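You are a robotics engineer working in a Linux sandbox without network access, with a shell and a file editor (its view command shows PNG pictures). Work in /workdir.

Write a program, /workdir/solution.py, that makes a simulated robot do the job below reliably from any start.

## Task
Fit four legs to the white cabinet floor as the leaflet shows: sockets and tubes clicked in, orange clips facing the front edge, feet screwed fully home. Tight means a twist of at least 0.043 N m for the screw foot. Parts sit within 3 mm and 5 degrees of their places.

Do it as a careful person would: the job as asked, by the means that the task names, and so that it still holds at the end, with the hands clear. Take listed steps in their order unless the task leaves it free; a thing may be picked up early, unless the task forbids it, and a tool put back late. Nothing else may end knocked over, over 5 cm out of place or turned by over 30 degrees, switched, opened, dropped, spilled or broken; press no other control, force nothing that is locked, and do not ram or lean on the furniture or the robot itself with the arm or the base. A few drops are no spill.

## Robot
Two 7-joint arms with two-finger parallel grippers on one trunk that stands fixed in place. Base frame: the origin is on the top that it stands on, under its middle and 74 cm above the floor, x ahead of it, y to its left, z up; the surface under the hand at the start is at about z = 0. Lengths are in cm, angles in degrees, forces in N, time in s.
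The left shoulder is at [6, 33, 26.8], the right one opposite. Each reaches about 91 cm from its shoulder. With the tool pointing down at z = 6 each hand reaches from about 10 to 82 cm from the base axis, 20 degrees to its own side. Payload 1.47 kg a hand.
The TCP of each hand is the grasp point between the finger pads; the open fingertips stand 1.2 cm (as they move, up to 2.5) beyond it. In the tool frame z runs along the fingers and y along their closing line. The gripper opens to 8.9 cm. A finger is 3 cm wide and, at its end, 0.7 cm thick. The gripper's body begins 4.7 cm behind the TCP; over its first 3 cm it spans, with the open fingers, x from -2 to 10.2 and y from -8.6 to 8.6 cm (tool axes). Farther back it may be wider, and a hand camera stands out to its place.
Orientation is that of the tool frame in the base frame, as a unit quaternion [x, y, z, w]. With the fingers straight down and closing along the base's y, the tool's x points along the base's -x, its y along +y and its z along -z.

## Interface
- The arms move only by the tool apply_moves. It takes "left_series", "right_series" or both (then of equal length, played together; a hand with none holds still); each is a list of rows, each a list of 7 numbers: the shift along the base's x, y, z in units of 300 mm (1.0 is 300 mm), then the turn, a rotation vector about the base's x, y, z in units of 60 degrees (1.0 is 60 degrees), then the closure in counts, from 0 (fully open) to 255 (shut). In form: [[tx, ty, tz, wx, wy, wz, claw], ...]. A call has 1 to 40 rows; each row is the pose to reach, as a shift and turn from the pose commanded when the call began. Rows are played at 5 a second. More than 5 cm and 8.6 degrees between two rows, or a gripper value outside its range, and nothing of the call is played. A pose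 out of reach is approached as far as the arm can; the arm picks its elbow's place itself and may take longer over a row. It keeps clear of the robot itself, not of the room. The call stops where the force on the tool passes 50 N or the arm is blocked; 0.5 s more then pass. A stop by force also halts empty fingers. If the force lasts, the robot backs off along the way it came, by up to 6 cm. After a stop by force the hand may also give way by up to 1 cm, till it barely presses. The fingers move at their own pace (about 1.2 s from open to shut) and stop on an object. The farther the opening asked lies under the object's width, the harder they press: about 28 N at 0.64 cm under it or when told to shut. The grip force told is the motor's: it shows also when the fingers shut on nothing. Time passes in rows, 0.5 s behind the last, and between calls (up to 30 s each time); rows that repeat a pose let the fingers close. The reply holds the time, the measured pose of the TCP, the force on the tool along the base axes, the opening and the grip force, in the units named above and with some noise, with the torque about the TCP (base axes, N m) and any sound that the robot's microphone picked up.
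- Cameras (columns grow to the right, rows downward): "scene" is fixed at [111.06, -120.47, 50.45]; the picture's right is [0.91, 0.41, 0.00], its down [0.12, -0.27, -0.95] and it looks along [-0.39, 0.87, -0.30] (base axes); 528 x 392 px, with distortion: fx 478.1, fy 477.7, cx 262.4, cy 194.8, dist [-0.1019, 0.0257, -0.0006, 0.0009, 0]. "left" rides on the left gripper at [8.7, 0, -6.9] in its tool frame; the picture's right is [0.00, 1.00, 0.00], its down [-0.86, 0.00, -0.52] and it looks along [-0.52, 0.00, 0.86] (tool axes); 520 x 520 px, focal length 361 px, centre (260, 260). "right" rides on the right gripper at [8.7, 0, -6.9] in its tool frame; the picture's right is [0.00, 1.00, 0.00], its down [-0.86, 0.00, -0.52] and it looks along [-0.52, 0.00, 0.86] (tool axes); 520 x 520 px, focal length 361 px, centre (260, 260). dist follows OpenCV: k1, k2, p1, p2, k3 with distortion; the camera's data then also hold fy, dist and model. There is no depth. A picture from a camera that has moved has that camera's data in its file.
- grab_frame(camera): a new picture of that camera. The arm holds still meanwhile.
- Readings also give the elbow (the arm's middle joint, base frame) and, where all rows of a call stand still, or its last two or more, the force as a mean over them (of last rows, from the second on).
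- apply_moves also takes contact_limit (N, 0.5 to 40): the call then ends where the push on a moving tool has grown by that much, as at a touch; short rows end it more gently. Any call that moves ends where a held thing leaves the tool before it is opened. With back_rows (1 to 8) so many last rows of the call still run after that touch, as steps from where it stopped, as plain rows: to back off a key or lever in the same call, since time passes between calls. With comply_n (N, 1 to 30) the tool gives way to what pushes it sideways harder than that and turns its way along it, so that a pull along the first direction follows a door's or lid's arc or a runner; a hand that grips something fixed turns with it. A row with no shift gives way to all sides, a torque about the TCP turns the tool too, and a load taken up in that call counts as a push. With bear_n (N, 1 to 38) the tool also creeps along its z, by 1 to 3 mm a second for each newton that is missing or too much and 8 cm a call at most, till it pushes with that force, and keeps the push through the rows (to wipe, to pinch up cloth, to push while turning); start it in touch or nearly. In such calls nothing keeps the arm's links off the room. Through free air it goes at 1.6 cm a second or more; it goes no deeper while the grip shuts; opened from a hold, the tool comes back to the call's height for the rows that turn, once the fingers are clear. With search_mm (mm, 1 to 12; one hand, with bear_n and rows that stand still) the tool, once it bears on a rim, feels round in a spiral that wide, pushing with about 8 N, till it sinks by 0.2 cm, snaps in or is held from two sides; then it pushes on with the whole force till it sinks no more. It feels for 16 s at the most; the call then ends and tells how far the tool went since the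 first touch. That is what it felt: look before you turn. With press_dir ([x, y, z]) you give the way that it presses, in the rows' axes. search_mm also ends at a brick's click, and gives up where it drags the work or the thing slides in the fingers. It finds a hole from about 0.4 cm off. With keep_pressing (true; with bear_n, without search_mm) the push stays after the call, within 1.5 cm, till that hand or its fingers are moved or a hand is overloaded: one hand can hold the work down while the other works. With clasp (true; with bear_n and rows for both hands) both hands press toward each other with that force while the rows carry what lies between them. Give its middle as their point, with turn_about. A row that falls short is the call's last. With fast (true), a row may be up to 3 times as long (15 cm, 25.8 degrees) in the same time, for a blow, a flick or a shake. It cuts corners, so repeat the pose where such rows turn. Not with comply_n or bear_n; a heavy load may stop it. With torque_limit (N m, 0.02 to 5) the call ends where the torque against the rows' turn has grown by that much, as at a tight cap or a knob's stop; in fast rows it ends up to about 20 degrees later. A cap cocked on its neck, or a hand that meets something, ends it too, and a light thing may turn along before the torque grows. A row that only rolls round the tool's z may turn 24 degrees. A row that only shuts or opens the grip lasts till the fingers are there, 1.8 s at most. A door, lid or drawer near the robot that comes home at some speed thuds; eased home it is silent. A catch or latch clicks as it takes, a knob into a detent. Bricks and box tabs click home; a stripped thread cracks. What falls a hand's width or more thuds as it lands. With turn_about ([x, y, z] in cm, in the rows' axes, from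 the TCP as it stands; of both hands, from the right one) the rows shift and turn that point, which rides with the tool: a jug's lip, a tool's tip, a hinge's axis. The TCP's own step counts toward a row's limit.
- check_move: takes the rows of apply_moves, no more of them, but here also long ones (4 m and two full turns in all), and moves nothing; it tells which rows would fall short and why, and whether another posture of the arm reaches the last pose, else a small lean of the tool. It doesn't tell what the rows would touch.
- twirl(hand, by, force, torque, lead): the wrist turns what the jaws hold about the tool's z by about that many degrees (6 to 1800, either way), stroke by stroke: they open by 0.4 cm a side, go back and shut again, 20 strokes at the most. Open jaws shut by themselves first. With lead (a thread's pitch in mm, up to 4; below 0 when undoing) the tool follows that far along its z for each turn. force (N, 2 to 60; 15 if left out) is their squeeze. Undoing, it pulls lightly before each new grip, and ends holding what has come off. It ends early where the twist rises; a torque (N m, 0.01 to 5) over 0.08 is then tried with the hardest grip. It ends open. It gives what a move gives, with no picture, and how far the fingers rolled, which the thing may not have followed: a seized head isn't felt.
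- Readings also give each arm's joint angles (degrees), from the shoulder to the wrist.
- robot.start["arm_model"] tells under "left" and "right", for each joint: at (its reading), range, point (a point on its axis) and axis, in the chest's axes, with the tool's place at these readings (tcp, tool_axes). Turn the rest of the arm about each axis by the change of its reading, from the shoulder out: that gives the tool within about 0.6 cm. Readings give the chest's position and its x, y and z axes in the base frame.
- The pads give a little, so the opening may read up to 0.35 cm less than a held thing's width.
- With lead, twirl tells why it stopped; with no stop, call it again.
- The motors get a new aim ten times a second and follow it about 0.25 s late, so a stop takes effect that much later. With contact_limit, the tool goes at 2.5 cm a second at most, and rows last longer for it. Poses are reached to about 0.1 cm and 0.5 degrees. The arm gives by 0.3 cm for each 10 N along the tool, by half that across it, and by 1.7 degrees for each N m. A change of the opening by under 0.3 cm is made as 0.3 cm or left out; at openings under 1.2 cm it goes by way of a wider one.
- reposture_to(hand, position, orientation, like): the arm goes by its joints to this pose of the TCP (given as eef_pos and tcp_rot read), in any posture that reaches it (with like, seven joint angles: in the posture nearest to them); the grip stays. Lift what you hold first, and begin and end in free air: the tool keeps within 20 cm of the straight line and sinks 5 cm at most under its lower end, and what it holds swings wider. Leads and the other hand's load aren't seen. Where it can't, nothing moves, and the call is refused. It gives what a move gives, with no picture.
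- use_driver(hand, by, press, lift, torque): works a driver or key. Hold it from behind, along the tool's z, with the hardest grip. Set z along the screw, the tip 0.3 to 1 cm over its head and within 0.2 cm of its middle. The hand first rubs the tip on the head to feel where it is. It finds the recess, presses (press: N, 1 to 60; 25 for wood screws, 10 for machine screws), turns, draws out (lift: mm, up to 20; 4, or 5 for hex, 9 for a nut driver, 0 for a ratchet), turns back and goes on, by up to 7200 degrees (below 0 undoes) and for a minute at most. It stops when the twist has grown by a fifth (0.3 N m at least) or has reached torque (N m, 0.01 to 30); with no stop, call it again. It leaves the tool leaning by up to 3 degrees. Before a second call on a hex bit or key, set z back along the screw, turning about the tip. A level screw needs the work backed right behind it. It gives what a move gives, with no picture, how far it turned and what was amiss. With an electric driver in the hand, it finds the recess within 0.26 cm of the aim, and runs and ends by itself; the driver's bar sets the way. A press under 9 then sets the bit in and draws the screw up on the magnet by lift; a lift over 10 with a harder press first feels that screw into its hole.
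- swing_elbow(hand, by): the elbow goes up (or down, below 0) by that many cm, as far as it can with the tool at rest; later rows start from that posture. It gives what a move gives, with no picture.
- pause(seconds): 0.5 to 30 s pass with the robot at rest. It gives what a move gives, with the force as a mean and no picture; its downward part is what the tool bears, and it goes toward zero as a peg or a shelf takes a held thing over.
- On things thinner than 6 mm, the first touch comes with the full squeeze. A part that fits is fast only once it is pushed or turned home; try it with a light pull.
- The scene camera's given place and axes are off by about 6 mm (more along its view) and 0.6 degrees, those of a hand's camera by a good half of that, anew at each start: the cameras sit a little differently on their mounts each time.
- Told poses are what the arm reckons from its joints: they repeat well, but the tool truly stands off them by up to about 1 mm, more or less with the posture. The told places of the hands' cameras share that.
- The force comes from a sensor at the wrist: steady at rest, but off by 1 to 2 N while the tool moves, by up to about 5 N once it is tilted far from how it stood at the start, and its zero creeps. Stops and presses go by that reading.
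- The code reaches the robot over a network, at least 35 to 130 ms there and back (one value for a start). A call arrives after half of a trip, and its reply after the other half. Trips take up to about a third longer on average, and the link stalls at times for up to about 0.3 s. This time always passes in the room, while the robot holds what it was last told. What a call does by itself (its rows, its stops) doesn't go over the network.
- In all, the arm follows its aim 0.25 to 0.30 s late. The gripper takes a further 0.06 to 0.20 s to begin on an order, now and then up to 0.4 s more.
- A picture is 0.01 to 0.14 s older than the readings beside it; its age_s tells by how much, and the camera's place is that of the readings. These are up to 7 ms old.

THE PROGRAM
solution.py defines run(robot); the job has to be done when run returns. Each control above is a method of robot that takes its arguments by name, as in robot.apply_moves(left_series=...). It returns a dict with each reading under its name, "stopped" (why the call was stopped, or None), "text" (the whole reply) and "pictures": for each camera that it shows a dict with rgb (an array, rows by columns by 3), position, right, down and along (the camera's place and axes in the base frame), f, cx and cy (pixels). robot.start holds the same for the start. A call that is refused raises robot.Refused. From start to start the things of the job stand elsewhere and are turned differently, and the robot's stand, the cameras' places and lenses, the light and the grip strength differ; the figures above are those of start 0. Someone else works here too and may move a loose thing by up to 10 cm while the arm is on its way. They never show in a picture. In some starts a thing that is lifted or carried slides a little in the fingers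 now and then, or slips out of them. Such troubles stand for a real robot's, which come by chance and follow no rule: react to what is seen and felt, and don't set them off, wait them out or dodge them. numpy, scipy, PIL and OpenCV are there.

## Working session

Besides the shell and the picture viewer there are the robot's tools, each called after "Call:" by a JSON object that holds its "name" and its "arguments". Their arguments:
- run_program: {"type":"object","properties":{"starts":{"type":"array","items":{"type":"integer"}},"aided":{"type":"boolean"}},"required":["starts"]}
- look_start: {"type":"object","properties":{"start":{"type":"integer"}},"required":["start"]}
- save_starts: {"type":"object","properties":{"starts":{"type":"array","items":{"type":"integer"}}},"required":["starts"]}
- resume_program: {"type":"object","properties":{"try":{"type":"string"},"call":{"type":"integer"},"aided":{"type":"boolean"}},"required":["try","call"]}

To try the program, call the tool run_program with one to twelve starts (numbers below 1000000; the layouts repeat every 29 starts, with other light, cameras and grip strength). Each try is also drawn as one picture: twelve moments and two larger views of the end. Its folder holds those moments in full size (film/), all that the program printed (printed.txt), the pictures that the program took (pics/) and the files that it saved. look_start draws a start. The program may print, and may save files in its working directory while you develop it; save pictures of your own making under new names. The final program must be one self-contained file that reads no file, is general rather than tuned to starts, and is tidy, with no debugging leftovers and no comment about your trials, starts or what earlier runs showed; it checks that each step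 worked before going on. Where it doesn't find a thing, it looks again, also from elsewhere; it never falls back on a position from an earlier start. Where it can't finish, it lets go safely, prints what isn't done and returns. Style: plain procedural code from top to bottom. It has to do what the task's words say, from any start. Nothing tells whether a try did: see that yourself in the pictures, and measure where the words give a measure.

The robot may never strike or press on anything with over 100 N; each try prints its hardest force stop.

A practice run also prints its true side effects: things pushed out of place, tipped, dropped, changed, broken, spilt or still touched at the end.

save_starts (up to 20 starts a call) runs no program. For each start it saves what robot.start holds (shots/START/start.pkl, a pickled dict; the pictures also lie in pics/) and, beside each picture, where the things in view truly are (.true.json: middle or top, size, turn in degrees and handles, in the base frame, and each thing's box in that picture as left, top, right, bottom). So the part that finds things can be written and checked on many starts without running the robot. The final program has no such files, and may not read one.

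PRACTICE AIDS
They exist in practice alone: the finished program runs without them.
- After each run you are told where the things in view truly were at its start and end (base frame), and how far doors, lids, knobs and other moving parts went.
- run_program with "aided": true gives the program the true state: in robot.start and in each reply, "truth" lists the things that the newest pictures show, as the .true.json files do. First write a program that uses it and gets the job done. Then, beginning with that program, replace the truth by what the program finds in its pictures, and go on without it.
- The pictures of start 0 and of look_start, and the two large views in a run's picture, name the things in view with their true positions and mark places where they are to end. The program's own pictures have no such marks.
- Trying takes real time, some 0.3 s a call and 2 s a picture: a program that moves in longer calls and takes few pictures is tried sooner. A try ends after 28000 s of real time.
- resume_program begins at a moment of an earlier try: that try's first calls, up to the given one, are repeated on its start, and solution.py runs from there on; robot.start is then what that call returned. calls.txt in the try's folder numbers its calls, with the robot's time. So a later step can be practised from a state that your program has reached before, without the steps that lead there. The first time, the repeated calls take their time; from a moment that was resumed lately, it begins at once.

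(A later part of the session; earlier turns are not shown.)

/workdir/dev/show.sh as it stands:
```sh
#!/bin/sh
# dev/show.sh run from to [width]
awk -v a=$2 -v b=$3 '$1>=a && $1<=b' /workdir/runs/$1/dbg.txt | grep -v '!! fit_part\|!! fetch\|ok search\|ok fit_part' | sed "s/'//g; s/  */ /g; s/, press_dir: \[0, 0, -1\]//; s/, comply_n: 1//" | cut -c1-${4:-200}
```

Call:
{"name": "run_program", "arguments": {"starts": [43,44,45,47,49,50], "aided": true}}

```text
start 43: the program ran to its end; ended at 923 s after 544 calls; force stops 0; side effects: none; picture: runs/028_start43/film.png
truly, at the start (base frame, cm): cabinet floor panel middle [55.7, -3.1, 0.9], turned -176.0 degrees; toe kick clip middle [63.6, -41.3, 2.9], turned 171.0 degrees; toe kick clip middle [65.5, 22.4, 2.9], turned -9.0 degrees; leg socket middle [55.1, -45.2, 3.2], turned 81.0 degrees; leg tube middle [47.7, -44.1, 4.7], turned 81.0 degrees; screw foot middle [40.1, -43.0, 2.9], turned 81.0 degrees; leg socket middle [57.2, 20.1, 3.2], turned 81.0 degrees; leg tube middle [49.8, 21.3, 4.7], turned 81.0 degrees; screw foot middle [42.2, 22.6, 2.9], turned 81.0 degrees; leg socket middle [56.5, -36.5, 3.2], turned 81.0 degrees; leg tube middle [49.0, -35.4, 4.7], turned 81.0 degrees; screw foot middle [41.4, -34.3, 2.9], turned 81.0 degrees; leg socket middle [58.7, 28.8, 3.2], turned 81.0 degrees; leg tube middle [51.3, 30.0, 4.7], turned 81.0 degrees; screw foot middle [43.7, 31.3, 2.9], turned 81.0 degrees; leg leaflet middle [19.6, -6.1, 13.3], turned 90.0 degrees
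truly, at the end (base frame, cm): cabinet floor panel middle [54.3, -2.8, 0.9], turned -176.0 degrees; toe kick clip middle [39.7, 5.4, 5.7], turned -173.0 degrees; toe kick clip middle [67.6, 7.4, 5.7], turned -175.0 degrees; leg socket middle [39.7, 4.7, 2.8], turned 142.0 degrees; leg tube middle [68.9, -10.2, 6.6], turned 120.0 degrees; screw foot middle [40.1, -43.0, 2.9], turned 81.0 degrees; leg socket middle [67.7, 6.7, 2.8], turned 72.0 degrees; leg tube middle [40.9, -12.3, 6.6], turned 51.0 degrees; screw foot middle [42.2, 22.6, 2.9], turned 81.0 degrees; leg socket middle [68.9, -10.2, 2.8], turned 47.0 degrees; leg tube middle [39.7, 4.7, 6.6], turned 131.0 degrees; screw foot middle [41.4, -34.3, 2.9], turned 81.0 degrees; leg socket middle [41.0, -12.3, 2.8], turned 32.0 degrees; leg tube middle [67.7, 6.7, 6.6], turned 61.0 degrees; screw foot middle [50.5, 13.5, 2.5], turned -42.0 degrees; left leg board middle [51.8, -40.3, 1.1], turned 81.0 degrees
Setback: the part slipped out of the fingers.
Setback: the part slipped out of the fingers.
Setback: a finger met something beside the clip.
Setback: the part slipped out of the fingers.
Setback: the part slipped out of the fingers.
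Setback: the fingers did not close on the foot.
Setback: the fingers did not close on the foot.
Setback: the fingers did not close on the foot.
Setback: the fingers did not close on the foot.
Setback: the fingers did not close on the foot.
Stopped: a step failed six times over.
Leg 1 (front): not done: foot set in, foot screwed home, clip seen to face the front.
Leg 2 (front): not done: foot set in, foot screwed home, clip seen to face the front.
Leg 3 (back): not done: foot set in, foot screwed home.
Leg 4 (back): not done: foot set in, foot screwed home.

start 44: the program ran to its end; ended at 1016 s after 614 calls; force stops 0; side effects: none; picture: runs/028_start44/film.png
truly, at the start (base frame, cm): cabinet floor panel middle [53.2, -6.8, 0.9], turned -88.0 degrees; toe kick clip middle [64.7, -48.1, 2.9], turned 160.0 degrees; toe kick clip middle [66.7, 22.3, 2.9], turned -1.0 degrees; leg socket middle [55.7, -50.4, 3.2], turned 70.0 degrees; leg tube middle [48.6, -47.8, 4.7], turned 70.0 degrees; screw foot middle [41.3, -45.3, 2.9], turned 70.0 degrees; leg socket middle [58.8, 18.7, 3.2], turned 89.0 degrees; leg tube middle [51.3, 18.8, 4.7], turned 89.0 degrees; screw foot middle [43.6, 18.9, 2.9], turned 89.0 degrees; leg socket middle [58.6, -42.1, 3.2], turned 70.0 degrees; leg tube middle [51.5, -39.6, 4.7], turned 70.0 degrees; screw foot middle [44.3, -37.0, 2.9], turned 70.0 degrees; leg socket middle [58.9, 27.5, 3.2], turned 89.0 degrees; leg tube middle [51.4, 27.6, 4.7], turned 89.0 degrees; screw foot middle [39.1, 34.1, 2.5], turned 84.0 degrees; leg leaflet middle [22.8, -2.3, 13.3], turned 83.0 degrees
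truly, at the end (base frame, cm): cabinet floor panel middle [52.5, -6.7, 0.9], turned -88.0 degrees; toe kick clip middle [43.8, -21.0, 5.7], turned -87.0 degrees; toe kick clip middle [43.0, 7.0, 5.7], turned -87.0 degrees; leg socket middle [44.4, -21.0, 2.8], turned 107.0 degrees; leg tube middle [44.4, -21.0, 6.6], turned 107.0 degrees; screw foot middle [41.3, -45.3, 2.9], turned 70.0 degrees; leg socket middle [60.6, 7.5, 2.8], turned 80.0 degrees; leg tube middle [60.6, 7.5, 6.6], turned 81.0 degrees; screw foot middle [43.6, 7.0, 9.8], turned -177.0 degrees; leg socket middle [61.4, -20.5, 2.8], turned 92.0 degrees; leg tube middle [61.4, -20.5, 6.6], turned 91.0 degrees; screw foot middle [44.3, -37.0, 2.9], turned 70.0 degrees; leg socket middle [43.6, 7.0, 2.8], turned 62.0 degrees; leg tube middle [43.6, 7.0, 6.6], turned 62.0 degrees; screw foot middle [30.2, 28.4, 2.5], turned 129.0 degrees; teal crew t-shirt middle [22.8, -51.3, 4.4], its own corners (two of the hem, then the upper outer ends) [[32.2, -50.5, 0.3], [21.8, -53.2, 0.2], [30.9, -38.4, 1.2], [29.7, -57.2, 0.1]], the middle of its top edge [11.8, -48.1, 0.4], 12% lying open
Setback: the fingers did not close on the clip.
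Setback: the part slipped out of the fingers.
Setback: the part slipped out of the fingers.
Setback: the part slipped out of the fingers.
Setback: the part slipped out of the fingers.
Setback: the fallen foot lies where it cannot be taken.
Setback: the fallen foot lies where it cannot be taken.
Setback: the fallen foot lies where it cannot be taken.
Setback: the fallen foot lies where it cannot be taken.
Setback: the foot is no longer where it was.
Stopped: a step failed six times over.
Leg 1 (front): not done: clip seen to face the front.
Leg 2 (front): not done: foot set in, foot screwed home, clip seen to face the front.
Leg 3 (back): not done: foot set in, foot screwed home.
Leg 4 (back): not done: foot set in, foot screwed home.

start 45: the program ran to its end; ended at 539 s after 320 calls; force stops 0; side effects: none; picture: runs/028_start45/film.png
truly, at the start (base frame, cm): cabinet floor panel middle [56.0, -13.3, 0.9], turned 96.0 degrees; toe kick clip middle [65.3, -53.4, 2.9], turned 159.0 degrees; toe kick clip middle [68.5, 19.7, 2.9], turned 6.0 degrees; leg socket middle [56.2, -55.4, 3.2], turned 69.0 degrees; leg tube middle [49.2, -52.8, 4.7], turned 69.0 degrees; screw foot middle [42.0, -50.1, 2.9], turned 69.0 degrees; leg socket middle [61.1, 15.3, 3.2], turned 96.0 degrees; leg tube middle [53.7, 14.5, 4.7], turned 96.0 degrees; screw foot middle [46.0, 13.8, 2.9], turned 96.0 degrees; leg socket middle [59.3, -47.2, 3.2], turned 69.0 degrees; leg tube middle [52.3, -44.5, 4.7], turned 69.0 degrees; screw foot middle [45.1, -41.8, 2.9], turned 69.0 degrees; leg socket middle [60.3, 24.0, 3.2], turned 96.0 degrees; leg tube middle [52.8, 23.3, 4.7], turned 96.0 degrees; screw foot middle [45.0, 27.8, 2.5], turned -107.0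 degrees; leg leaflet middle [23.2, -4.4, 13.3], turned 102.0 degrees
truly, at the end (base frame, cm): cabinet floor panel middle [55.2, -13.1, 0.9], turned 96.0 degrees; toe kick clip middle [60.0, -40.3, 0.7], turned -128.0 degrees; toe kick clip middle [68.5, 19.7, 2.9], turned 6.0 degrees; leg socket middle [65.1, -26.2, 2.8], turned 100.0 degrees; leg tube middle [65.1, -26.2, 6.6], turned 100.0 degrees; screw foot middle [42.0, -50.1, 2.9], turned 69.0 degrees; leg socket middle [45.3, -0.1, 2.8], turned 73.0 degrees; leg tube middle [62.2, 1.7, 6.6], turned 88.0 degrees; screw foot middle [46.0, 13.8, 2.9], turned 96.0 degrees; leg socket middle [48.2, -28.0, 2.8], turned 92.0 degrees; leg tube middle [48.2, -28.0, 6.6], turned 90.0 degrees; screw foot middle [45.1, -41.8, 2.9], turned 69.0 degrees; leg socket middle [62.2, 1.7, 2.8], turned 76.0 degrees; leg tube middle [45.3, -0.1, 6.6], turned 66.0 degrees; screw foot middle [45.0, 27.8, 2.5], turned -107.0 degrees; left leg board middle [54.0, -49.9, 1.1], turned 69.0 degrees
Setback: the part slipped out of the fingers.
Setback: a finger met something beside the clip.
Setback: a finger met something beside the clip.
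Setback: a finger met something beside the clip.
Setback: a finger met something beside the clip.
Setback: a finger met something beside the clip.
Stopped: a step failed six times over.
Leg 1 (front): not done: clip fitted, foot set in, foot screwed home, clip seen to face the front.
Leg 2 (front): not done: clip fitted, foot set in, foot screwed home, clip seen to face the front.
Leg 3 (back): not done: foot set in, foot screwed home.
Leg 4 (back): not done: foot set in, foot screwed home.

start 47: the program ran to its end; ended at 517 s after 332 calls; force stops 0; side effects: none; picture: runs/028_start47/film.png
truly, at the start (base frame, cm): cabinet floor panel middle [52.8, -6.8, 0.9], turned 89.0 degrees; toe kick clip middle [69.2, -40.1, 2.9], turned -176.0 degrees; toe kick clip middle [69.1, 27.8, 2.9], turned 11.0 degrees; leg socket middle [61.8, -45.8, 3.2], turned 94.0 degrees; leg tube middle [54.3, -46.4, 4.7], turned 94.0 degrees; screw foot middle [46.7, -47.0, 2.9], turned 94.0 degrees; leg socket middle [62.1, 22.7, 3.2], turned 101.0 degrees; leg tube middle [54.7, 21.3, 4.7], turned 101.0 degrees; screw foot middle [47.2, 19.9, 2.9], turned 101.0 degrees; leg socket middle [61.1, -37.0, 3.2], turned 94.0 degrees; leg tube middle [53.7, -37.6, 4.7], turned 94.0 degrees; screw foot middle [39.1, -32.3, 2.5], turned 122.0 degrees; leg socket middle [60.4, 31.4, 3.2], turned 101.0 degrees; leg tube middle [53.1, 30.0, 4.7], turned 101.0 degrees; screw foot middle [45.5, 28.5, 2.9], turned 101.0 degrees; leg leaflet middle [20.1, -3.0, 13.3], turned 97.0 degrees
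truly, at the end (base frame, cm): cabinet floor panel middle [52.2, -6.8, 0.9], turned 89.0 degrees; toe kick clip middle [61.3, -30.1, 0.7], turned 136.0 degrees; toe kick clip middle [69.1, 27.8, 2.9], turned 11.0 degrees; leg socket middle [60.4, -20.9, 2.8], turned 120.0 degrees; leg tube middle [60.4, -20.9, 6.6], turned 122.0 degrees; screw foot middle [46.7, -47.0, 2.9], turned 94.0 degrees; leg socket middle [44.1, 7.4, 2.8], turned 75.0 degrees; leg tube middle [44.1, 7.4, 6.6], turned 80.0 degrees; screw foot middle [47.2, 19.9, 2.9], turned 101.0 degrees; leg socket middle [43.4, -20.6, 2.8], turned 118.0 degrees; leg tube middle [43.4, -20.6, 6.6], turned 119.0 degrees; screw foot middle [39.1, -32.3, 2.5], turned 122.0 degrees; leg socket middle [61.1, 7.1, 2.8], turned 78.0 degrees; leg tube middle [61.1, 7.1, 6.6], turned 79.0 degrees; screw foot middle [45.5, 28.5, 2.9], turned 101.0 degrees; teal crew t-shirt middle [22.8, -51.3, 4.4], its own corners (two of the hem, then the upper outer ends) [[32.2, -50.5, 0.3], [21.8, -53.2, 0.2], [30.9, -38.4, 1.2], [29.7, -57.2, 0.1]], the middle of its top edge [11.8, -48.1, 0.4], 12% lying open
Setback: the part slipped out of the fingers.
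Setback: a finger met something beside the clip.
Setback: a finger met something beside the clip.
Setback: a finger met something beside the clip.
Setback: a finger met something beside the clip.
Setback: a finger met something beside the clip.
Stopped: a step failed six times over.
Leg 1 (front): not done: clip fitted, foot set in, foot screwed home, clip seen to face the front.
Leg 2 (front): not done: clip fitted, foot set in, foot screwed home, clip seen to face the front.
Leg 3 (back): not done: foot set in, foot screwed home.
Leg 4 (back): not done: foot set in, foot screwed home.

start 49: the program ran to its end; ended at 670 s after 401 calls; force stops 0; side effects: none; picture: runs/028_start49/film.png
truly, at the start (base frame, cm): cabinet floor panel middle [54.0, -5.7, 0.9], turned 90.0 degrees; toe kick clip middle [67.7, -43.2, 2.9], turned 179.0 degrees; toe kick clip middle [66.0, 30.4, 2.9], turned 11.0 degrees; leg socket middle [59.8, -48.1, 3.2], turned 89.0 degrees; leg tube middle [52.3, -48.0, 4.7], turned 89.0 degrees; screw foot middle [44.6, -47.9, 2.9], turned 89.0 degrees; leg socket middle [59.0, 25.3, 3.2], turned 101.0 degrees; leg tube middle [51.7, 23.9, 4.7], turned 101.0 degrees; screw foot middle [44.1, 22.5, 2.9], turned 101.0 degrees; leg socket middle [60.0, -39.3, 3.2], turned 89.0 degrees; leg tube middle [52.5, -39.2, 4.7], turned 89.0 degrees; screw foot middle [39.7, -37.0, 2.5], turned -25.0 degrees; leg socket middle [57.4, 34.0, 3.2], turned 101.0 degrees; leg tube middle [50.0, 32.6, 4.7], turned 101.0 degrees; screw foot middle [42.4, 31.1, 2.9], turned 101.0 degrees; leg leaflet middle [23.5, 1.9, 13.3], turned 83.0 degrees
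truly, at the end (base frame, cm): cabinet floor panel middle [53.2, -5.6, 0.9], turned 89.0 degrees; toe kick clip middle [62.4, -19.7, 5.7], turned 91.0 degrees; toe kick clip middle [58.1, 17.4, 0.7], turned 110.0 degrees; leg socket middle [44.5, -19.5, 2.8], turned 124.0 degrees; leg tube middle [44.5, -19.5, 6.6], turned 126.0 degrees; screw foot middle [44.6, -47.8, 2.9], turned 89.0 degrees; leg socket middle [61.8, 8.3, 2.8], turned 84.0 degrees; leg tube middle [61.8, 8.3, 6.6], turned 87.0 degrees; screw foot middle [44.1, 22.5, 2.9], turned 101.0 degrees; leg socket middle [61.5, -19.7, 2.8], turned 110.0 degrees; leg tube middle [61.6, -19.7, 6.6], turned 110.0 degrees; screw foot middle [39.7, -37.0, 2.5], turned -25.0 degrees; leg socket middle [44.8, 8.5, 2.8], turned 69.0 degrees; leg tube middle [44.8, 8.5, 6.6], turned 69.0 degrees; screw foot middle [42.4, 31.1, 2.9], turned 101.0 degrees; teal crew t-shirt middle [22.8, -51.3, 4.4], its own corners (two of the hem, then the upper outer ends) [[32.2, -50.5, 0.3], [21.8, -53.2, 0.2], [30.9, -38.4, 1.2], [29.7, -57.2, 0.1]], the middle of its top edge [11.8, -48.1, 0.4], 12% lying open
Setback: the fingers did not close on the clip.
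Setback: the part slipped out of the fingers.
Setback: the part slipped out of the fingers.
Setback: a finger met something beside the clip.
Setback: a finger met something beside the clip.
Setback: a finger met something beside the clip.
Setback: a finger met something beside the clip.
Setback: a finger met something beside the clip.
Stopped: a step failed six times over.
Leg 1 (front): not done: foot set in, foot screwed home, clip seen to face the front.
Leg 2 (front): not done: clip fitted, foot set in, foot screwed home, clip seen to face the front.
Leg 3 (back): not done: foot set in, foot screwed home.
Leg 4 (back): not done: foot set in, foot screwed home.

start 50: the program ran to its end; ended at 1483 s after 890 calls; force stops 0; side effects: lg foot1 on the floor; picture: runs/028_start50/film.png
truly, at the start (base frame, cm): cabinet floor panel middle [52.2, -6.5, 0.9], turned 88.0 degrees; toe kick clip middle [63.8, -42.4, 2.9], turned 170.0 degrees; toe kick clip middle [64.6, 29.8, 2.9], turned 13.0 degrees; leg socket middle [55.3, -46.0, 3.2], turned 80.0 degrees; leg tube middle [47.9, -44.7, 4.7], turned 80.0 degrees; screw foot middle [40.3, -43.4, 2.9], turned 80.0 degrees; leg socket middle [57.8, 24.4, 3.2], turned 103.0 degrees; leg tube middle [50.5, 22.7, 4.7], turned 103.0 degrees; screw foot middle [43.0, 21.0, 2.9], turned 103.0 degrees; leg socket middle [56.8, -37.4, 3.2], turned 80.0 degrees; leg tube middle [49.4, -36.1, 4.7], turned 80.0 degrees; screw foot middle [41.8, -34.7, 2.9], turned 80.0 degrees; leg socket middle [55.8, 33.0, 3.2], turned 103.0 degrees; leg tube middle [48.5, 31.3, 4.7], turned 103.0 degrees; screw foot middle [41.0, 29.5, 2.9], turned 103.0 degrees; leg leaflet middle [19.6, -3.0, 13.3], turned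 79.0 degrees
truly, at the end (base frame, cm): cabinet floor panel middle [51.4, -6.4, 0.9], turned 88.0 degrees; toe kick clip middle [60.0, -20.7, 5.7], turned -91.0 degrees; toe kick clip middle [61.2, 7.2, 5.7], turned 89.0 degrees; leg socket middle [59.3, -20.7, 2.8], turned 108.0 degrees; leg tube middle [59.3, -20.7, 6.6], turned 112.0 degrees; screw foot middle [59.3, -20.7, 9.8], turned -159.0 degrees; leg socket middle [43.4, 8.0, 2.8], turned 76.0 degrees; leg tube middle [43.4, 8.0, 6.6], turned 81.0 degrees; leg socket middle [42.3, -20.0, 2.8], turned 104.0 degrees; leg tube middle [42.3, -20.0, 6.6], turned 103.0 degrees; screw foot middle [43.4, 8.0, 9.8], turned 123.0 degrees; leg socket middle [60.4, 7.3, 2.9], turned 78.0 degrees; leg tube middle [60.5, 7.3, 6.6], turned 80.0 degrees; screw foot middle [60.5, 7.3, 9.8], turned 81.0 degrees; left leg board middle [52.1, -41.0, 1.1], turned 80.0 degrees; teal crew t-shirt middle [22.8, -51.3, 4.4], its own corners (two of the hem, then the upper outer ends) [[32.2, -50.5, 0.3], [21.8, -53.2, 0.2], [30.9, -38.4, 1.2], [29.7, -57.2, 0.1]], the middle of its top edge [11.8, -48.1, 0.4], 12% lying open
Setback: the part slipped out of the fingers.
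Setback: the part slipped out of the fingers.
Setback: the part slipped out of the fingers.
Setback: a finger met something beside the foot.
Setback: a finger met something beside the foot.
Setback: a finger met something beside the foot.
Setback: a finger met something beside the foot.
Setback: the part slipped out of the fingers.
Setback: the part slipped out of the fingers.
Setback: the foot is no longer where it was.
Setback: the foot is no longer where it was.
Setback: the foot is no longer where it was.
Setback: no loose foot was found.
Setback: no loose foot was found.
Setback: no loose foot was found.
Setback: no loose foot was found.
Setback: no loose foot was found.
Setback: no loose foot was found.
Stopped: a step failed six times over.
Leg 1 (front): not done: clip seen to face the front.
Leg 2 (front): not done: clip seen to face the front.
Leg 3 (back): not done: foot set in, foot screwed home.
Leg 4 (back): done.
```

```bash
cd /workdir; for s in 44 49; do n=$(grep 'did not close on the clip' runs/028_start$s/dbg.txt | head -1 | awk '{print $1}'); dev/show.sh 028_start$s $((n-9)) $((n+12)) 200 | grep -v 'found \(socket\|tube\|foot\)'; echo; done;  n=$(grep 'DROP foot' runs/028_start43/dbg.txt | tail -1 | awk '{print $1}'); dev/show.sh 028_start43 $n $((n+42)) 200 | grep -v 'found \(socket\|tube\|clip\)'; grep -h 'seated' runs/028_*/dbg.txt | grep -v clip | awk '{print $4,$(NF-6),$(NF-7)}' | head -0; grep -h -B1 'ok retake' runs/028_*/dbg.txt | grep seated | cut -c1-140
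```

```text
 241 376.9 found clip z36 [([ 64.52 -48.87 2.46], 0, 71, 0.92, [ 0.07 -0.07 -0.44], 0)]
 244 382.6 found clip z13 [([ 64.53 -48.77 2.85], 0, 70, 0.89, [ 0.09 0.04 -0.05], 0)]
 246 384.0 found clip z8 [([ 64.48 -48.78 2.84], 0, 71, 0.93, [ 0.04 0.03 -0.06], 0)]
 248 388.2 !! take the fingers did not close on the clip
 255 400.9 seated clip [ 44.48 -20.98 5.7 ] score 0.00 filled 0.00 true [ 57.76 -47.14 2.9 ]
 255 400.9 ok retake [right, clip, 1]
 258 406.9 found clip z36 [([ 57.4 -46.98 1.68], 0, 79, 0.89, [-0.36 0.15 -1.22], 0)]
 258 406.9 found clip z36 [([ 57.4 -46.98 1.68], 0, 79, 0.89, [-0.36 0.15 -1.22], 0)]

 237 368.9 found clip z36 [([ 67.67 -43.9 2.72], 0, 89, 0.92, [-0.02 -0.05 -0.18], 0)]
 240 373.9 found clip z13 [([ 67.62 -43.87 2.84], 0, 88, 0.96, [-0.07 -0.02 -0.06], 0)]
 242 375.4 found clip z8 [([ 67.64 -43.85 2.82], 0, 88, 0.94, [-0.04 -0. -0.08], 0)]
 244 380.4 !! take the fingers did not close on the clip
 251 391.6 seated clip [ 61.59 -19.77 5.7 ] score 0.00 filled 0.00 true [ 57.99 -42.95 2.9 ]
 251 391.6 ok retake [right, clip, 0]
 254 395.8 found clip z36 [([ 57.76 -42.74 2.46], 0, 88, 0.78, [-0.22 0.21 -0.44], 0)]
 254 395.8 found clip z36 [([ 57.76 -42.74 2.46], 0, 88, 0.78, [-0.22 0.21 -0.44], 0)]

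 420 687.7 DROP foot [58.89 15.88 21. ]
 421 687.7 . l 1 {} [59.02, 15.79, 21.05] F [-0.2, 0.7, 0.5] M [-0.12, -0.03, 0.01] o 8.87 q7 -11.7 [heard: thud]
 427 698.4 seated foot [67.62 6.84 10.75] score 0.10 filled 0.67 true [50.7 13.1 2.5]
 427 698.4 ok retake [left, foot, 0]
 430 703.2 found foot z36 [([50.6 13.07 1.73], 180, 180, 0.93, [-0.1 -0.03 -0.77], 180), ([40.29 22.69 2.33], 55, 3, 0.85, [-1.91 0.09 -0.57], 0)]
 430 703.2 found foot z36 [([42.02 22.63 2.27], 0, 0, 0.82, [-0.18 0.03 -0.63], 0)]
 433 710.8 leg 0 [67.73 6.89] local [-0. 0.01] err [0.03 0.19] panel err [0.15 0.1 ] 0.5 [54.3, -2.8, 0.9] -176.0
 437 716.7 found foot z18 [([42.27 22.65 2.82], 0, 0, 0.97, [ 0.07 0.05 -0.08], 0), ([38.91 23.95 1.45], 61, -1, 0.72, [-3.29 1.35 -1.45], 0), ([50.66 13.23 2.09], 180, -180, 0.63, [-0.04 0.13 -0.41],
 437 716.7 examined [50.59 13.26 1.97] 0 180 err [-0.11 0.16 -0.53] 180
 438 716.7 way left H30 t-20 [50.6 13.26 3.16] room 1.9 (layover, array([51.45, 1.3 , 4.52]), 95, -120, H-120 t65)
 442 724.6 . l 11 {contact_limit: 7} [50.62, 13.28, 4.25] F [-0.8, 0.2, 1.7] M [0.03, 0.0, 0.04] o 7.72 q7 33.7 stopped in row 11 (left hand): the force on the tool changed by as much as was asked; th
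 444 731.8 !! take the fingers did not close on the foot
 451 744.7 seated foot [67.63 6.81 10.72] score 0.12 filled 0.67 true [50.6 13.3 2.5]
 451 744.7 ok retake [left, foot, 0]
 454 749.6 found foot z36 [([42.24 22.55 2.89], 0, 0, 0.98, [ 0.04 -0.05 -0.01], 0), ([50.66 13.29 3.06], 180, 180, 0.93, [ 0.06 -0.01 0.56], 180)]
 454 749.6 found foot z36 [([42.24 22.55 2.89], 0, 0, 0.98, [ 0.04 -0.05 -0.01], 0), ([50.73 13.11 2.04], 0, 0, 0.57, [ 0.13 -0.19 -0.46], 180)]
 457 756.7 leg 0 [67.71 7. ] local [0.01 0.01] err [0.01 0.3 ] panel err [0.12 0.22] 0.5 [54.3, -2.8, 0.9] -176.0
 461 762.7 found foot z17 [([42.15 22.69 2.74], 0, 0, 0.94, [-0.05 0.09 -0.16], 0), ([50.34 13.52 1.83], 180, -180, 0.58, [-0.26 0.22 -0.67], 180)]
 461 762.7 examined [50.27 13.56 1.66] 0 180 err [-0.33 0.26 -0.84] 180
 462 762.7 way left H-0 t-20 [50.28 13.56 3.16] room 1.9 (layover, array([51.42, 1.42, 4.52]), 95, -120, H-120 t65)
  83  133.9   seated socket [ 69.47 -10.16   2.8 ] score 0.00 filled 0.06 true [ 61.4 -20.9   2.2]
 307  488.2   seated clip [39.8   4.47  5.7 ] score 0.00 filled 0.00 true [43.29 -9.63  4.2 ]
 321  512.6   seated clip [39.8   4.47  5.7 ] score 0.00 filled 0.00 true [43.39 -9.63  4.2 ]
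 382  622.6   seated clip [67.64  6.9   5.7 ] score 0.00 filled 0.00 true [68.04 22.77  2.9 ]
 427  698.4   seated foot [67.62  6.84 10.75] score 0.10 filled 0.67 true [50.7 13.1  2.5]
 451  744.7   seated foot [67.63  6.81 10.72] score 0.12 filled 0.67 true [50.6 13.3  2.5]
 475  788.6   seated foot [67.69  6.97 10.82] score 0.11 filled 0.68 true [50.6 13.5  2.5]
 499  834.6   seated foot [67.67  6.87 10.89] score 0.14 filled 0.68 true [50.5 13.4  2.5]
 523  880.4   seated foot [67.65  6.88 10.77] score 0.14 filled 0.68 true [50.5 13.4  2.5]
 255  400.9   seated clip [ 44.48 -20.98   5.7 ] score 0.00 filled 0.00 true [ 57.76 -47.14   2.9 ]
 275  438.2   seated clip [ 44.48 -20.98   5.7 ] score 0.00 filled 0.00 true [ 59.03 -46.28   2.9 ]
 319  520.4   seated clip [43.66  7.08  5.7 ] score 0.00 filled 0.00 true [59.1  12.85  2.8 ]
 366  602.7   seated foot [43.56  6.92  9.67] score 0.04 filled 0.53 true [53.5 21.7  4.7]
 523  847.9   seated foot [60.59  7.42  9.77] score 0.03 filled 0.22 true [43.6  7.   9.8]
 542  883.0   seated foot [60.63  7.44  9.81] score 0.03 filled 0.21 true [43.6  7.   9.8]
 561  918.3   seated foot [60.59  7.44  9.75] score 0.03 filled 0.22 true [43.6  7.   9.8]
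 580  953.6   seated foot [60.66  7.51 11.42] score 0.02 filled 0.05 true [43.6  7.   9.8]
 599  989.5   seated foot [60.63  7.46 11.13] score 0.01 filled 0.11 true [43.6  7.   9.8]
 243  384.3   seated clip [ 65.32 -26.12   5.7 ] score 0.00 filled 0.00 true [ 60.59 -40.76   0.7 ]
 259  416.1   seated clip [ 65.32 -26.12   5.7 ] score 0.00 filled 0.00 true [ 60.59 -40.76   0.7 ]
 275  446.2   seated clip [ 65.32 -26.12   5.7 ] score 0.00 filled 0.00 true [ 60.59 -40.76   0.7 ]
 291  480.5   seated clip [ 65.32 -26.12   5.7 ] score 0.00 filled 0.00 true [ 60.59 -40.76   0.7 ]
 307  512.7   seated clip [ 65.32 -26.12   5.7 ] score 0.00 filled 0.00 true [ 60.59 -40.76   0.7 ]
 255  396.8   seated clip [ 60.58 -20.91   5.7 ] score 0.00 filled 0.00 true [ 60.78 -30.64   0.7 ]
 271  422.4   seated clip [ 60.58 -20.91   5.7 ] score 0.00 filled 0.00 true [ 60.78 -30.64   0.7 ]
 287  447.0   seated clip [ 60.58 -20.91   5.7 ] score 0.00 filled 0.00 true [ 60.78 -30.64   0.7 ]
 303  470.7   seated clip [ 60.58 -20.91   5.7 ] score 0.00 filled 0.00 true [ 60.78 -30.64   0.7 ]
 319  496.5   seated clip [ 60.58 -20.91   5.7 ] score 0.00 filled 0.00 true [ 60.78 -30.64   0.7 ]
 251  391.6   seated clip [ 61.59 -19.77   5.7 ] score 0.00 filled 0.00 true [ 57.99 -42.95   2.9 ]
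 271  428.0   seated clip [ 61.59 -19.77   5.7 ] score 0.00 filled 0.00 true [ 55.17 -27.07   0.7 ]
 319  508.8   seated clip [61.99  8.37  5.7 ] score 0.00 filled 0.00 true [57.4  17.14  0.7 ]
 336  542.1   seated clip [61.99  8.37  5.7 ] score 0.00 filled 0.00 true [57.4  17.14  0.7 ]
 353  575.8   seated clip [61.99  8.37  5.7 ] score 0.00 filled 0.00 true [57.4  17.14  0.7 ]
 370  609.8   seated clip [61.99  8.37  5.7 ] score 0.00 filled 0.00 true [57.4  17.14  0.7 ]
 387  641.9   seated clip [61.99  8.37  5.7 ] score 0.00 filled 0.00 true [57.4  17.14  0.7 ]
 254  386.5   seated clip [ 59.45 -20.54   5.7 ] score 0.00 filled 0.00 true [ 58.41 -39.63   2.9 ]
 306  466.1   seated clip [60.46  7.56  5.7 ] score 0.00 filled 0.00 true [64.13 27.95  2.9 ]
 350  534.1   seated foot [60.42  7.4  10.95] score 0.13 filled 0.71 true [70.9 23.2  1.9]
 430  671.7   seated foot [43.49  7.96 10.09] score 0.14 filled 0.33 true [60.5  7.3  9.8]
 451  708.8   seated foot [43.47  7.96 10.05] score 0.15 filled 0.33 true [60.5  7.3  9.8]
 472  745.8   seated foot [43.58  7.99 10.13] score 0.14 filled 0.33 true [60.5  7.3  9.8]
 493  784.1   seated foot [43.37  7.95  9.81] score 0.14 filled 0.32 true [60.5  7.3  9.8]
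 519  829.0   seated foot [43.48  7.99 10.12] score 0.15 filled 0.33 true [60.5  7.3  9.8]
 630 1012.5   seated foot [ 59.52 -20.4   11.17] score 0.11 filled 0.73 true [ 49.6 -11.1   3.7]
```

```bash
cd /workdir; wc -l src/*.py dev/*; cat src/a_model.py; cat src/d_motion.py
```

```text
   125 src/a_model.py
   235 src/b_vision.py
   106 src/c_parts.py
   229 src/d_motion.py
   665 src/e_job.py
     2 dev/build.sh
    14 dev/drop.py
     8 dev/ed.py
    18 dev/ex1.py
    26 dev/ex2.py
    35 dev/ex3.py
    24 dev/ex4.py
     7 dev/ex5.py
    95 dev/ex6.py
     8 dev/ex7.py
    15 dev/ex8.py
    33 dev/ex9.py
    53 dev/lib0.py
    14 dev/mont.py
    41 dev/off.py
    13 dev/pic.py
    89 dev/shim.py
     3 dev/show.sh
    22 dev/stat1.py
     4 dev/sum.sh
    18 dev/t1.py
    21 dev/t10.py
    33 dev/t11.py
    30 dev/t12.py
    13 dev/t13.py
    18 dev/t2.py
    12 dev/t3.py
    20 dev/t4.py
    37 dev/t5.py
    39 dev/t6.py
    29 dev/t7.py
    10 dev/t8.py
    21 dev/t9.py
    14 dev/tab.py
    11 dev/tab2.py
     8 dev/v1.py
    10 dev/v2.py
    17 dev/vis0.py
  2245 total
"""Fit four legs to the cabinet floor: sockets, tubes, toe-kick clips, screw feet.

Lengths are in cm, angles in degrees, forces in N.  A pose is a 4 x 4 matrix in the base frame.
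Things are located by fitting the outlines of their known shapes to the hand cameras' pictures.
"""
import contextlib
import itertools
from types import SimpleNamespace

import cv2
import numpy as np
from scipy.spatial.transform import Rotation


# ---------------------------------------------------------------- geometry

def frame(position, heading=0.0, tilt=0.0):
    """Pose whose x axis points along heading and whose z axis leans that way by tilt."""
    pose = np.eye(4)
    pose[:3, :3] = Rotation.from_euler("ZY", [heading, tilt], degrees=True).as_matrix()
    pose[:3, 3] = position
    return pose


def nudge(pose, change, axes=np.eye(3)):
    """Shift a pose by change[:3] and turn it by the rotation vector change[3:], both in axes."""
    moved = pose.copy()
    moved[:3, :3] = Rotation.from_rotvec(axes @ change[3:], degrees=True).as_matrix() @ pose[:3, :3]
    moved[:3, 3] += axes @ change[:3]
    return moved


def shifted(pose, shift):
    moved = pose.copy()
    moved[:3, 3] += shift
    return moved


def lifted(pose, by):
    return shifted(pose, [0, 0, by])


def carry(pose, points):
    return np.asarray(points, float) @ pose[:3, :3].T + pose[:3, 3]


def bearing(vector):
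    return np.degrees(np.arctan2(vector[1], vector[0]))


def heading_of(pose):
    """The heading of a pose as frame() takes it, whatever its tilt."""
    return bearing(pose[:, 1]) - 90


def wrap(angle, period=360.0):
    return (angle + period / 2) % period - period / 2


def lean(pose):
    return np.degrees(np.arccos(np.clip(pose[2, 2], -1, 1)))


def turn_between(a, b):
    return np.degrees(Rotation.from_matrix(a[:3, :3].T @ b[:3, :3]).magnitude())


def apart(a, b):
    """Horizontal distance between two points."""
    return float(np.hypot(a[0] - b[0], a[1] - b[1]))


def unit(vectors):
    return vectors / (np.linalg.norm(vectors, axis=-1, keepdims=True) + 1e-9)


def ramp(value, zero, one):
    return np.clip((value - zero) / (one - zero), 0, 1)


def drum(radius, low, high):
    angles = np.linspace(0, 2 * np.pi, 40, endpoint=False)
    return np.array([[radius * np.cos(a), radius * np.sin(a), z] for z in (low, high) for a in angles])


def box(xs, ys, zs):
    return np.array(list(itertools.product(xs, ys, zs)), float)


# ---------------------------------------------------------------- the kit

PANEL_TOP = 1.8
BOARD_TOP = 2.2
PANEL_HALF = np.array([13.5, 19.0])     # the panel's x axis points to its front edge
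HOLES = np.array([[8.5, -14, 0], [8.5, 14, 0], [-8.5, -14, 0], [-8.5, 14, 0]], float)
FRONT_LEGS = (0, 1)
HOLE_RADIUS = 0.75
LABEL = np.array([11.6, 0, 0])
LABEL_LENGTH = 11.0

# Convex pieces of each part, about its middle (the clip: about its ring, plate along x).
SHAPE = {
    "socket": [drum(0.7, -2.2, -1.0), drum(2.8, -1.0, -0.6), drum(2.04, -0.6, 2.23)],
    "tube": [drum(1.6, -4.2, 4.25)],
    "clip": [drum(2.05, -0.7, 0.7), box((1.9, 3.15), (-0.6, 0.6), (-0.7, 0.7)),
             box((3.15, 3.5), (-2, 2), (-0.7, 0.7))],
    "foot": [drum(1.07, -2.35, 1.06), drum(2.52, 1.06, 2.42)],
}
COLOUR = {"socket": "black", "tube": "black", "clip": "orange", "foot": "grey"}
HOME = {"socket": 2.8, "tube": 6.6, "clip": 5.7, "foot": 9.8}       # height of the fitted part's middle
STORED = {"socket": 3.2, "tube": 4.7, "clip": 2.9, "foot": 2.9}     # the same on a board
FALLEN = {"socket": (30, 105, 180), "tube": (90,), "clip": (), "foot": (67, 180)}   # tilts it can rest at


def solid(kind, pose):
    return [carry(pose, piece) for piece in SHAPE[kind]]


def summit(kind, pose):
    """The middle of an upright part's top."""
    return carry(pose, [0, 0, np.vstack(SHAPE[kind])[:, 2].max()])


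def underside(kind, pose):
    return min(piece[:, 2].min() for piece in solid(kind, pose))


# ---------------------------------------------------------------- moving the hands

HANDS = ("left", "right")
SIDE = {"left": 1, "right": -1}
FULL_OPENING = 8.9
CLEARANCE = 2.1         # by how much the fingers are opened beyond a part's width
TRAVEL = 21.0           # TCP height at which a held part clears everything in the work area
TWIST = 122.0           # how far the wrist is rolled to either side of its middle for a stroke
REACH = 70.0            # farthest from the shoulder that a part is taken
EASY_REACH = 67.5       # beyond this the upper arm hangs as low as the leaflet's stand
UPPER_ARM, FOREARM = 29.8, 35.1
STRETCH = 63.5          # farthest from the shoulder that the wrist is taken
ELBOW_OUT = [25, -30, -32, 128, -15, 78, 15]        # joint angles of a parked arm


class Setback(Exception):
    """A step did not work out; its text says how."""


def tool_frame(position, heading, tilt=0.0):
    """Tool pose with the camera towards heading and the fingers swung that way from straight down by tilt."""
    return frame(position, heading, -tilt) @ np.diag([1.0, -1, -1, 1])


def tool_pose(job, hand):
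    pose = np.eye(4)
    pose[:3, :3] = Rotation.from_quat(job.reading[hand + "_tcp_rot"]).as_matrix()
    pose[:3, 3] = job.reading[hand + "_eef_pos"]
    return pose


def opening(job, hand):
    return job.reading[hand + "_opening"]


def outward(job, hand, point):
    """The heading at which the wrist is in the middle of its roll, with the TCP over this point."""
    return bearing(point[:2] - job.shoulder[hand][:2])


def tool_heading(pose):
    return bearing(pose[:, 1]) + 90


def twist(job, hand, pose):
    return wrap(tool_heading(pose) - outward(job, hand, pose[:, 3]))


def present_twist(job, hand):
    joint = SIDE[hand] * job.reading[hand + "_joint angles"][6]
    return joint + wrap(twist(job, hand, tool_pose(job, hand)) - joint)


def wrist(job, hand, tools):
    """Where the wrist is from the shoulder, for a tool pose or an array of them."""
    arm, fingers = tools[..., :3, 3] - job.shoulder[hand], tools[..., :3, 2]
    return arm - 24.7 * fingers - 7.6 * unit(arm - fingers * np.sum(arm * fingers, axis=-1, keepdims=True))


def drawn_in(job, hand, pose):
    """A tool pose, shifted towards the shoulder till the arm reaches it."""
    while np.linalg.norm(wrist(job, hand, pose)) > STRETCH:
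        pose = shifted(pose, 0.01 * (job.shoulder[hand] - pose[:3, 3]) * [1, 1, 0])
    return pose


def row(job, hand, shift=(0, 0, 0), turn=(0, 0, 0)):
    closure = float(np.clip(255 * (1 - job.width[hand] / FULL_OPENING), 0, 255))
    return [float(v) / 30 for v in shift] + [float(v) / 60 for v in turn] + [closure]


def play(job, hand, rows, **options):
    try:
        reply = job.robot.apply_moves(**{hand + "_series": rows}, **options)
    except job.robot.Refused as refusal:
        raise Setback(f"a move was refused: {refusal}") from refusal
    job.reading.update(reply)
    if "left the tool" in (reply["stopped"] or ""):
        lose_part(job, hand)
    if "out of reach" in reply["text"]:     # later rows are to count from where the tool really is
        reposture(job, hand, reply[hand + "_joint angles"])
    return reply


def reposture(job, hand, like):
    """Let the arm take the posture nearest to these joint angles, with the tool where it is."""
    with contextlib.suppress(job.robot.Refused):
        job.reading.update(job.robot.reposture_to(
            hand=hand, position=job.reading[hand + "_eef_pos"], orientation=job.reading[hand + "_tcp_rot"], like=like))


def lose_part(job, hand):
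    job.held, job.astray = None, tool_pose(job, hand)[:3, 3]
    raise Setback("the part slipped out of the fingers")


def wait(job):
    job.reading.update(job.robot.pause(seconds=0.5))


def grip(job, hand, width):
    job.width[hand] = width
    play(job, hand, [row(job, hand)])
    return opening(job, hand)


def let_go(job, hand):
    """Open shut fingers just far enough to clear what they hold."""
    job.held = None
    if not job.width[hand]:
        grip(job, hand, min(opening(job, hand) + CLEARANCE, FULL_OPENING))


def path(job, hand, goal, step):
    """Poses from the present one to the goal, on a straight line, with the wrist kept inside its roll."""
    start = tool_pose(job, hand)
    turn = (twist(job, hand, goal) + outward(job, hand, goal[:, 3])
            - present_twist(job, hand) - outward(job, hand, start[:, 3]))
    turned = nudge(start, np.array([0, 0, 0, 0, 0, turn]))
    swing = Rotation.from_matrix(turned[:3, :3].T @ goal[:3, :3]).as_rotvec(degrees=True)
    shift = goal[:3, 3] - start[:3, 3]
    count = int(max(np.linalg.norm(shift) / step, (abs(turn) + np.linalg.norm(swing)) / 8)) + 1
    return [nudge(start @ nudge(np.eye(4), share * np.r_[0, 0, 0, swing]), share * np.r_[shift, 0, 0, turn])
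            for share in np.arange(1, count + 1) / count]


def rows_to(job, hand, poses):
    now = tool_pose(job, hand)
    return [row(job, hand, pose[:3, 3] - now[:3, 3],
                Rotation.from_matrix(pose[:3, :3] @ now[:3, :3].T).as_rotvec(degrees=True)) for pose in poses]


def reachable(job, hand, goal):
    """Whether the arm can follow the way to a pose, from above."""
    poses = path(job, hand, lifted(goal, max(0.0, TRAVEL - goal[2, 3])), 3.5)
    rows = rows_to(job, hand, [*poses[::-3][::-1], goal])
    return "fall short" not in job.robot.check_move(**{hand + "_series": rows})["text"]


def move(job, hand, goal, guard=None):
    """Take the tool to a pose.  With a guard (N) it goes slowly, and gives False if it touches something."""
    poses = path(job, hand, goal, 1.0 if guard else 3.5)
    for first in range(0, len(poses), 20):
        options = {"contact_limit": guard} if guard else {}
        stopped = play(job, hand, rows_to(job, hand, poses[first:first + 20]), **options)["stopped"]
        if stopped and guard:
            return False
        if stopped:
            raise Setback(f"the {hand} arm was stopped: {stopped}")
    if 0.4 < np.linalg.norm(tool_pose(job, hand)[:3, 3] - goal[:3, 3]) < 3:
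        wait(job)
        play(job, hand, rows_to(job, hand, path(job, hand, goal, 1.0)), contact_limit=guard or 10)
    if np.linalg.norm(tool_pose(job, hand)[:3, 3] - goal[:3, 3]) > 1.0:
        raise Setback(f"the {hand} arm fell short of its aim")
    return True


def settle(job, hand, goal):
    """Work off what the last move left of the way to the goal."""
    for _ in range(3):
        if apart(tool_pose(job, hand)[:, 3], goal[:, 3]) < 0.04:
            break
        move(job, hand, goal)


def rise(job, hand, height=TRAVEL):
    """Go straight up; near the end of its reach the arm draws in on the last part of the way."""
    pose = tool_pose(job, hand)
    if pose[2, 3] > height - 0.5:
        return
    goal = drawn_in(job, hand, lifted(pose, height - pose[2, 3]))
    if apart(goal[:, 3], pose[:, 3]) > 0 and pose[2, 3] < 17:
        move(job, hand, drawn_in(job, hand, lifted(pose, 18 - pose[2, 3])))
    move(job, hand, goal)


def travel(job, hand, goal):
    """Go to a pose from above, after the other hand has made room."""
    if job.working != hand:
        park(job, job.working)
        job.working = hand
    start = tool_pose(job, hand)
    if apart(start[:, 3], goal[:, 3]) > 4 or turn_between(start, goal) > 20:
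        height = TRAVEL + 8 * (1 + max(start[2, 2], goal[2, 2]))     # a slanting hand needs more
        rise(job, hand, height)
        move(job, hand, drawn_in(job, hand, lifted(goal, max(0.0, height - goal[2, 3]))))
    start = tool_pose(job, hand)
    if np.linalg.norm(start[:3, 3] - goal[:3, 3]) > 0.2 or turn_between(start, goal) > 1:
        move(job, hand, goal)


def park(job, hand):
    """Take a hand aside, with the elbow out: that turns the shoulder's housing away from the leaflet."""
    place = job.shoulder[hand] * [1, 1, 0] + [34, 10 * SIDE[hand], 30]
    rise(job, hand, 25)
    move(job, hand, tool_frame(place, outward(job, hand, place)))
    reposture(job, hand, ELBOW_OUT)


def bear(job, hand, force, rows=8):
    """Push down with this force, giving way to the sides."""
    return play(job, hand, [row(job, hand)] * rows, bear_n=force, comply_n=1, press_dir=[0, 0, -1])


def roll(job, hand, angle, step, **options):
    """Roll the downward tool by an angle (anticlockwise from above), in rows of at most step."""
    count = int(abs(angle) / step) + 1
    return play(job, hand, [row(job, hand, turn=(0, 0, angle * k / count)) for k in range(1, count + 1)], **options)


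def torque(job, hand):
    """The torque on the tool about the vertical, as the mean of several readings at rest."""
    readings = []
    for _ in range(6):
        wait(job)
        readings.append(job.reading[hand + "_moment"][2])
    return float(np.mean(readings))


def look(job, hand):
    picture = job.robot.grab_frame(camera=hand)["pictures"][hand]
    tool = tool_pose(job, hand)
    if hand not in job.mount:
        told = np.eye(4)
        told[:3] = np.column_stack([picture[key] for key in ("right", "down", "along", "position")])
        job.mount[hand] = np.linalg.inv(tool) @ told
    return make_view(picture, tool, opening(job, hand), job.mount[hand], job.white[hand])
```

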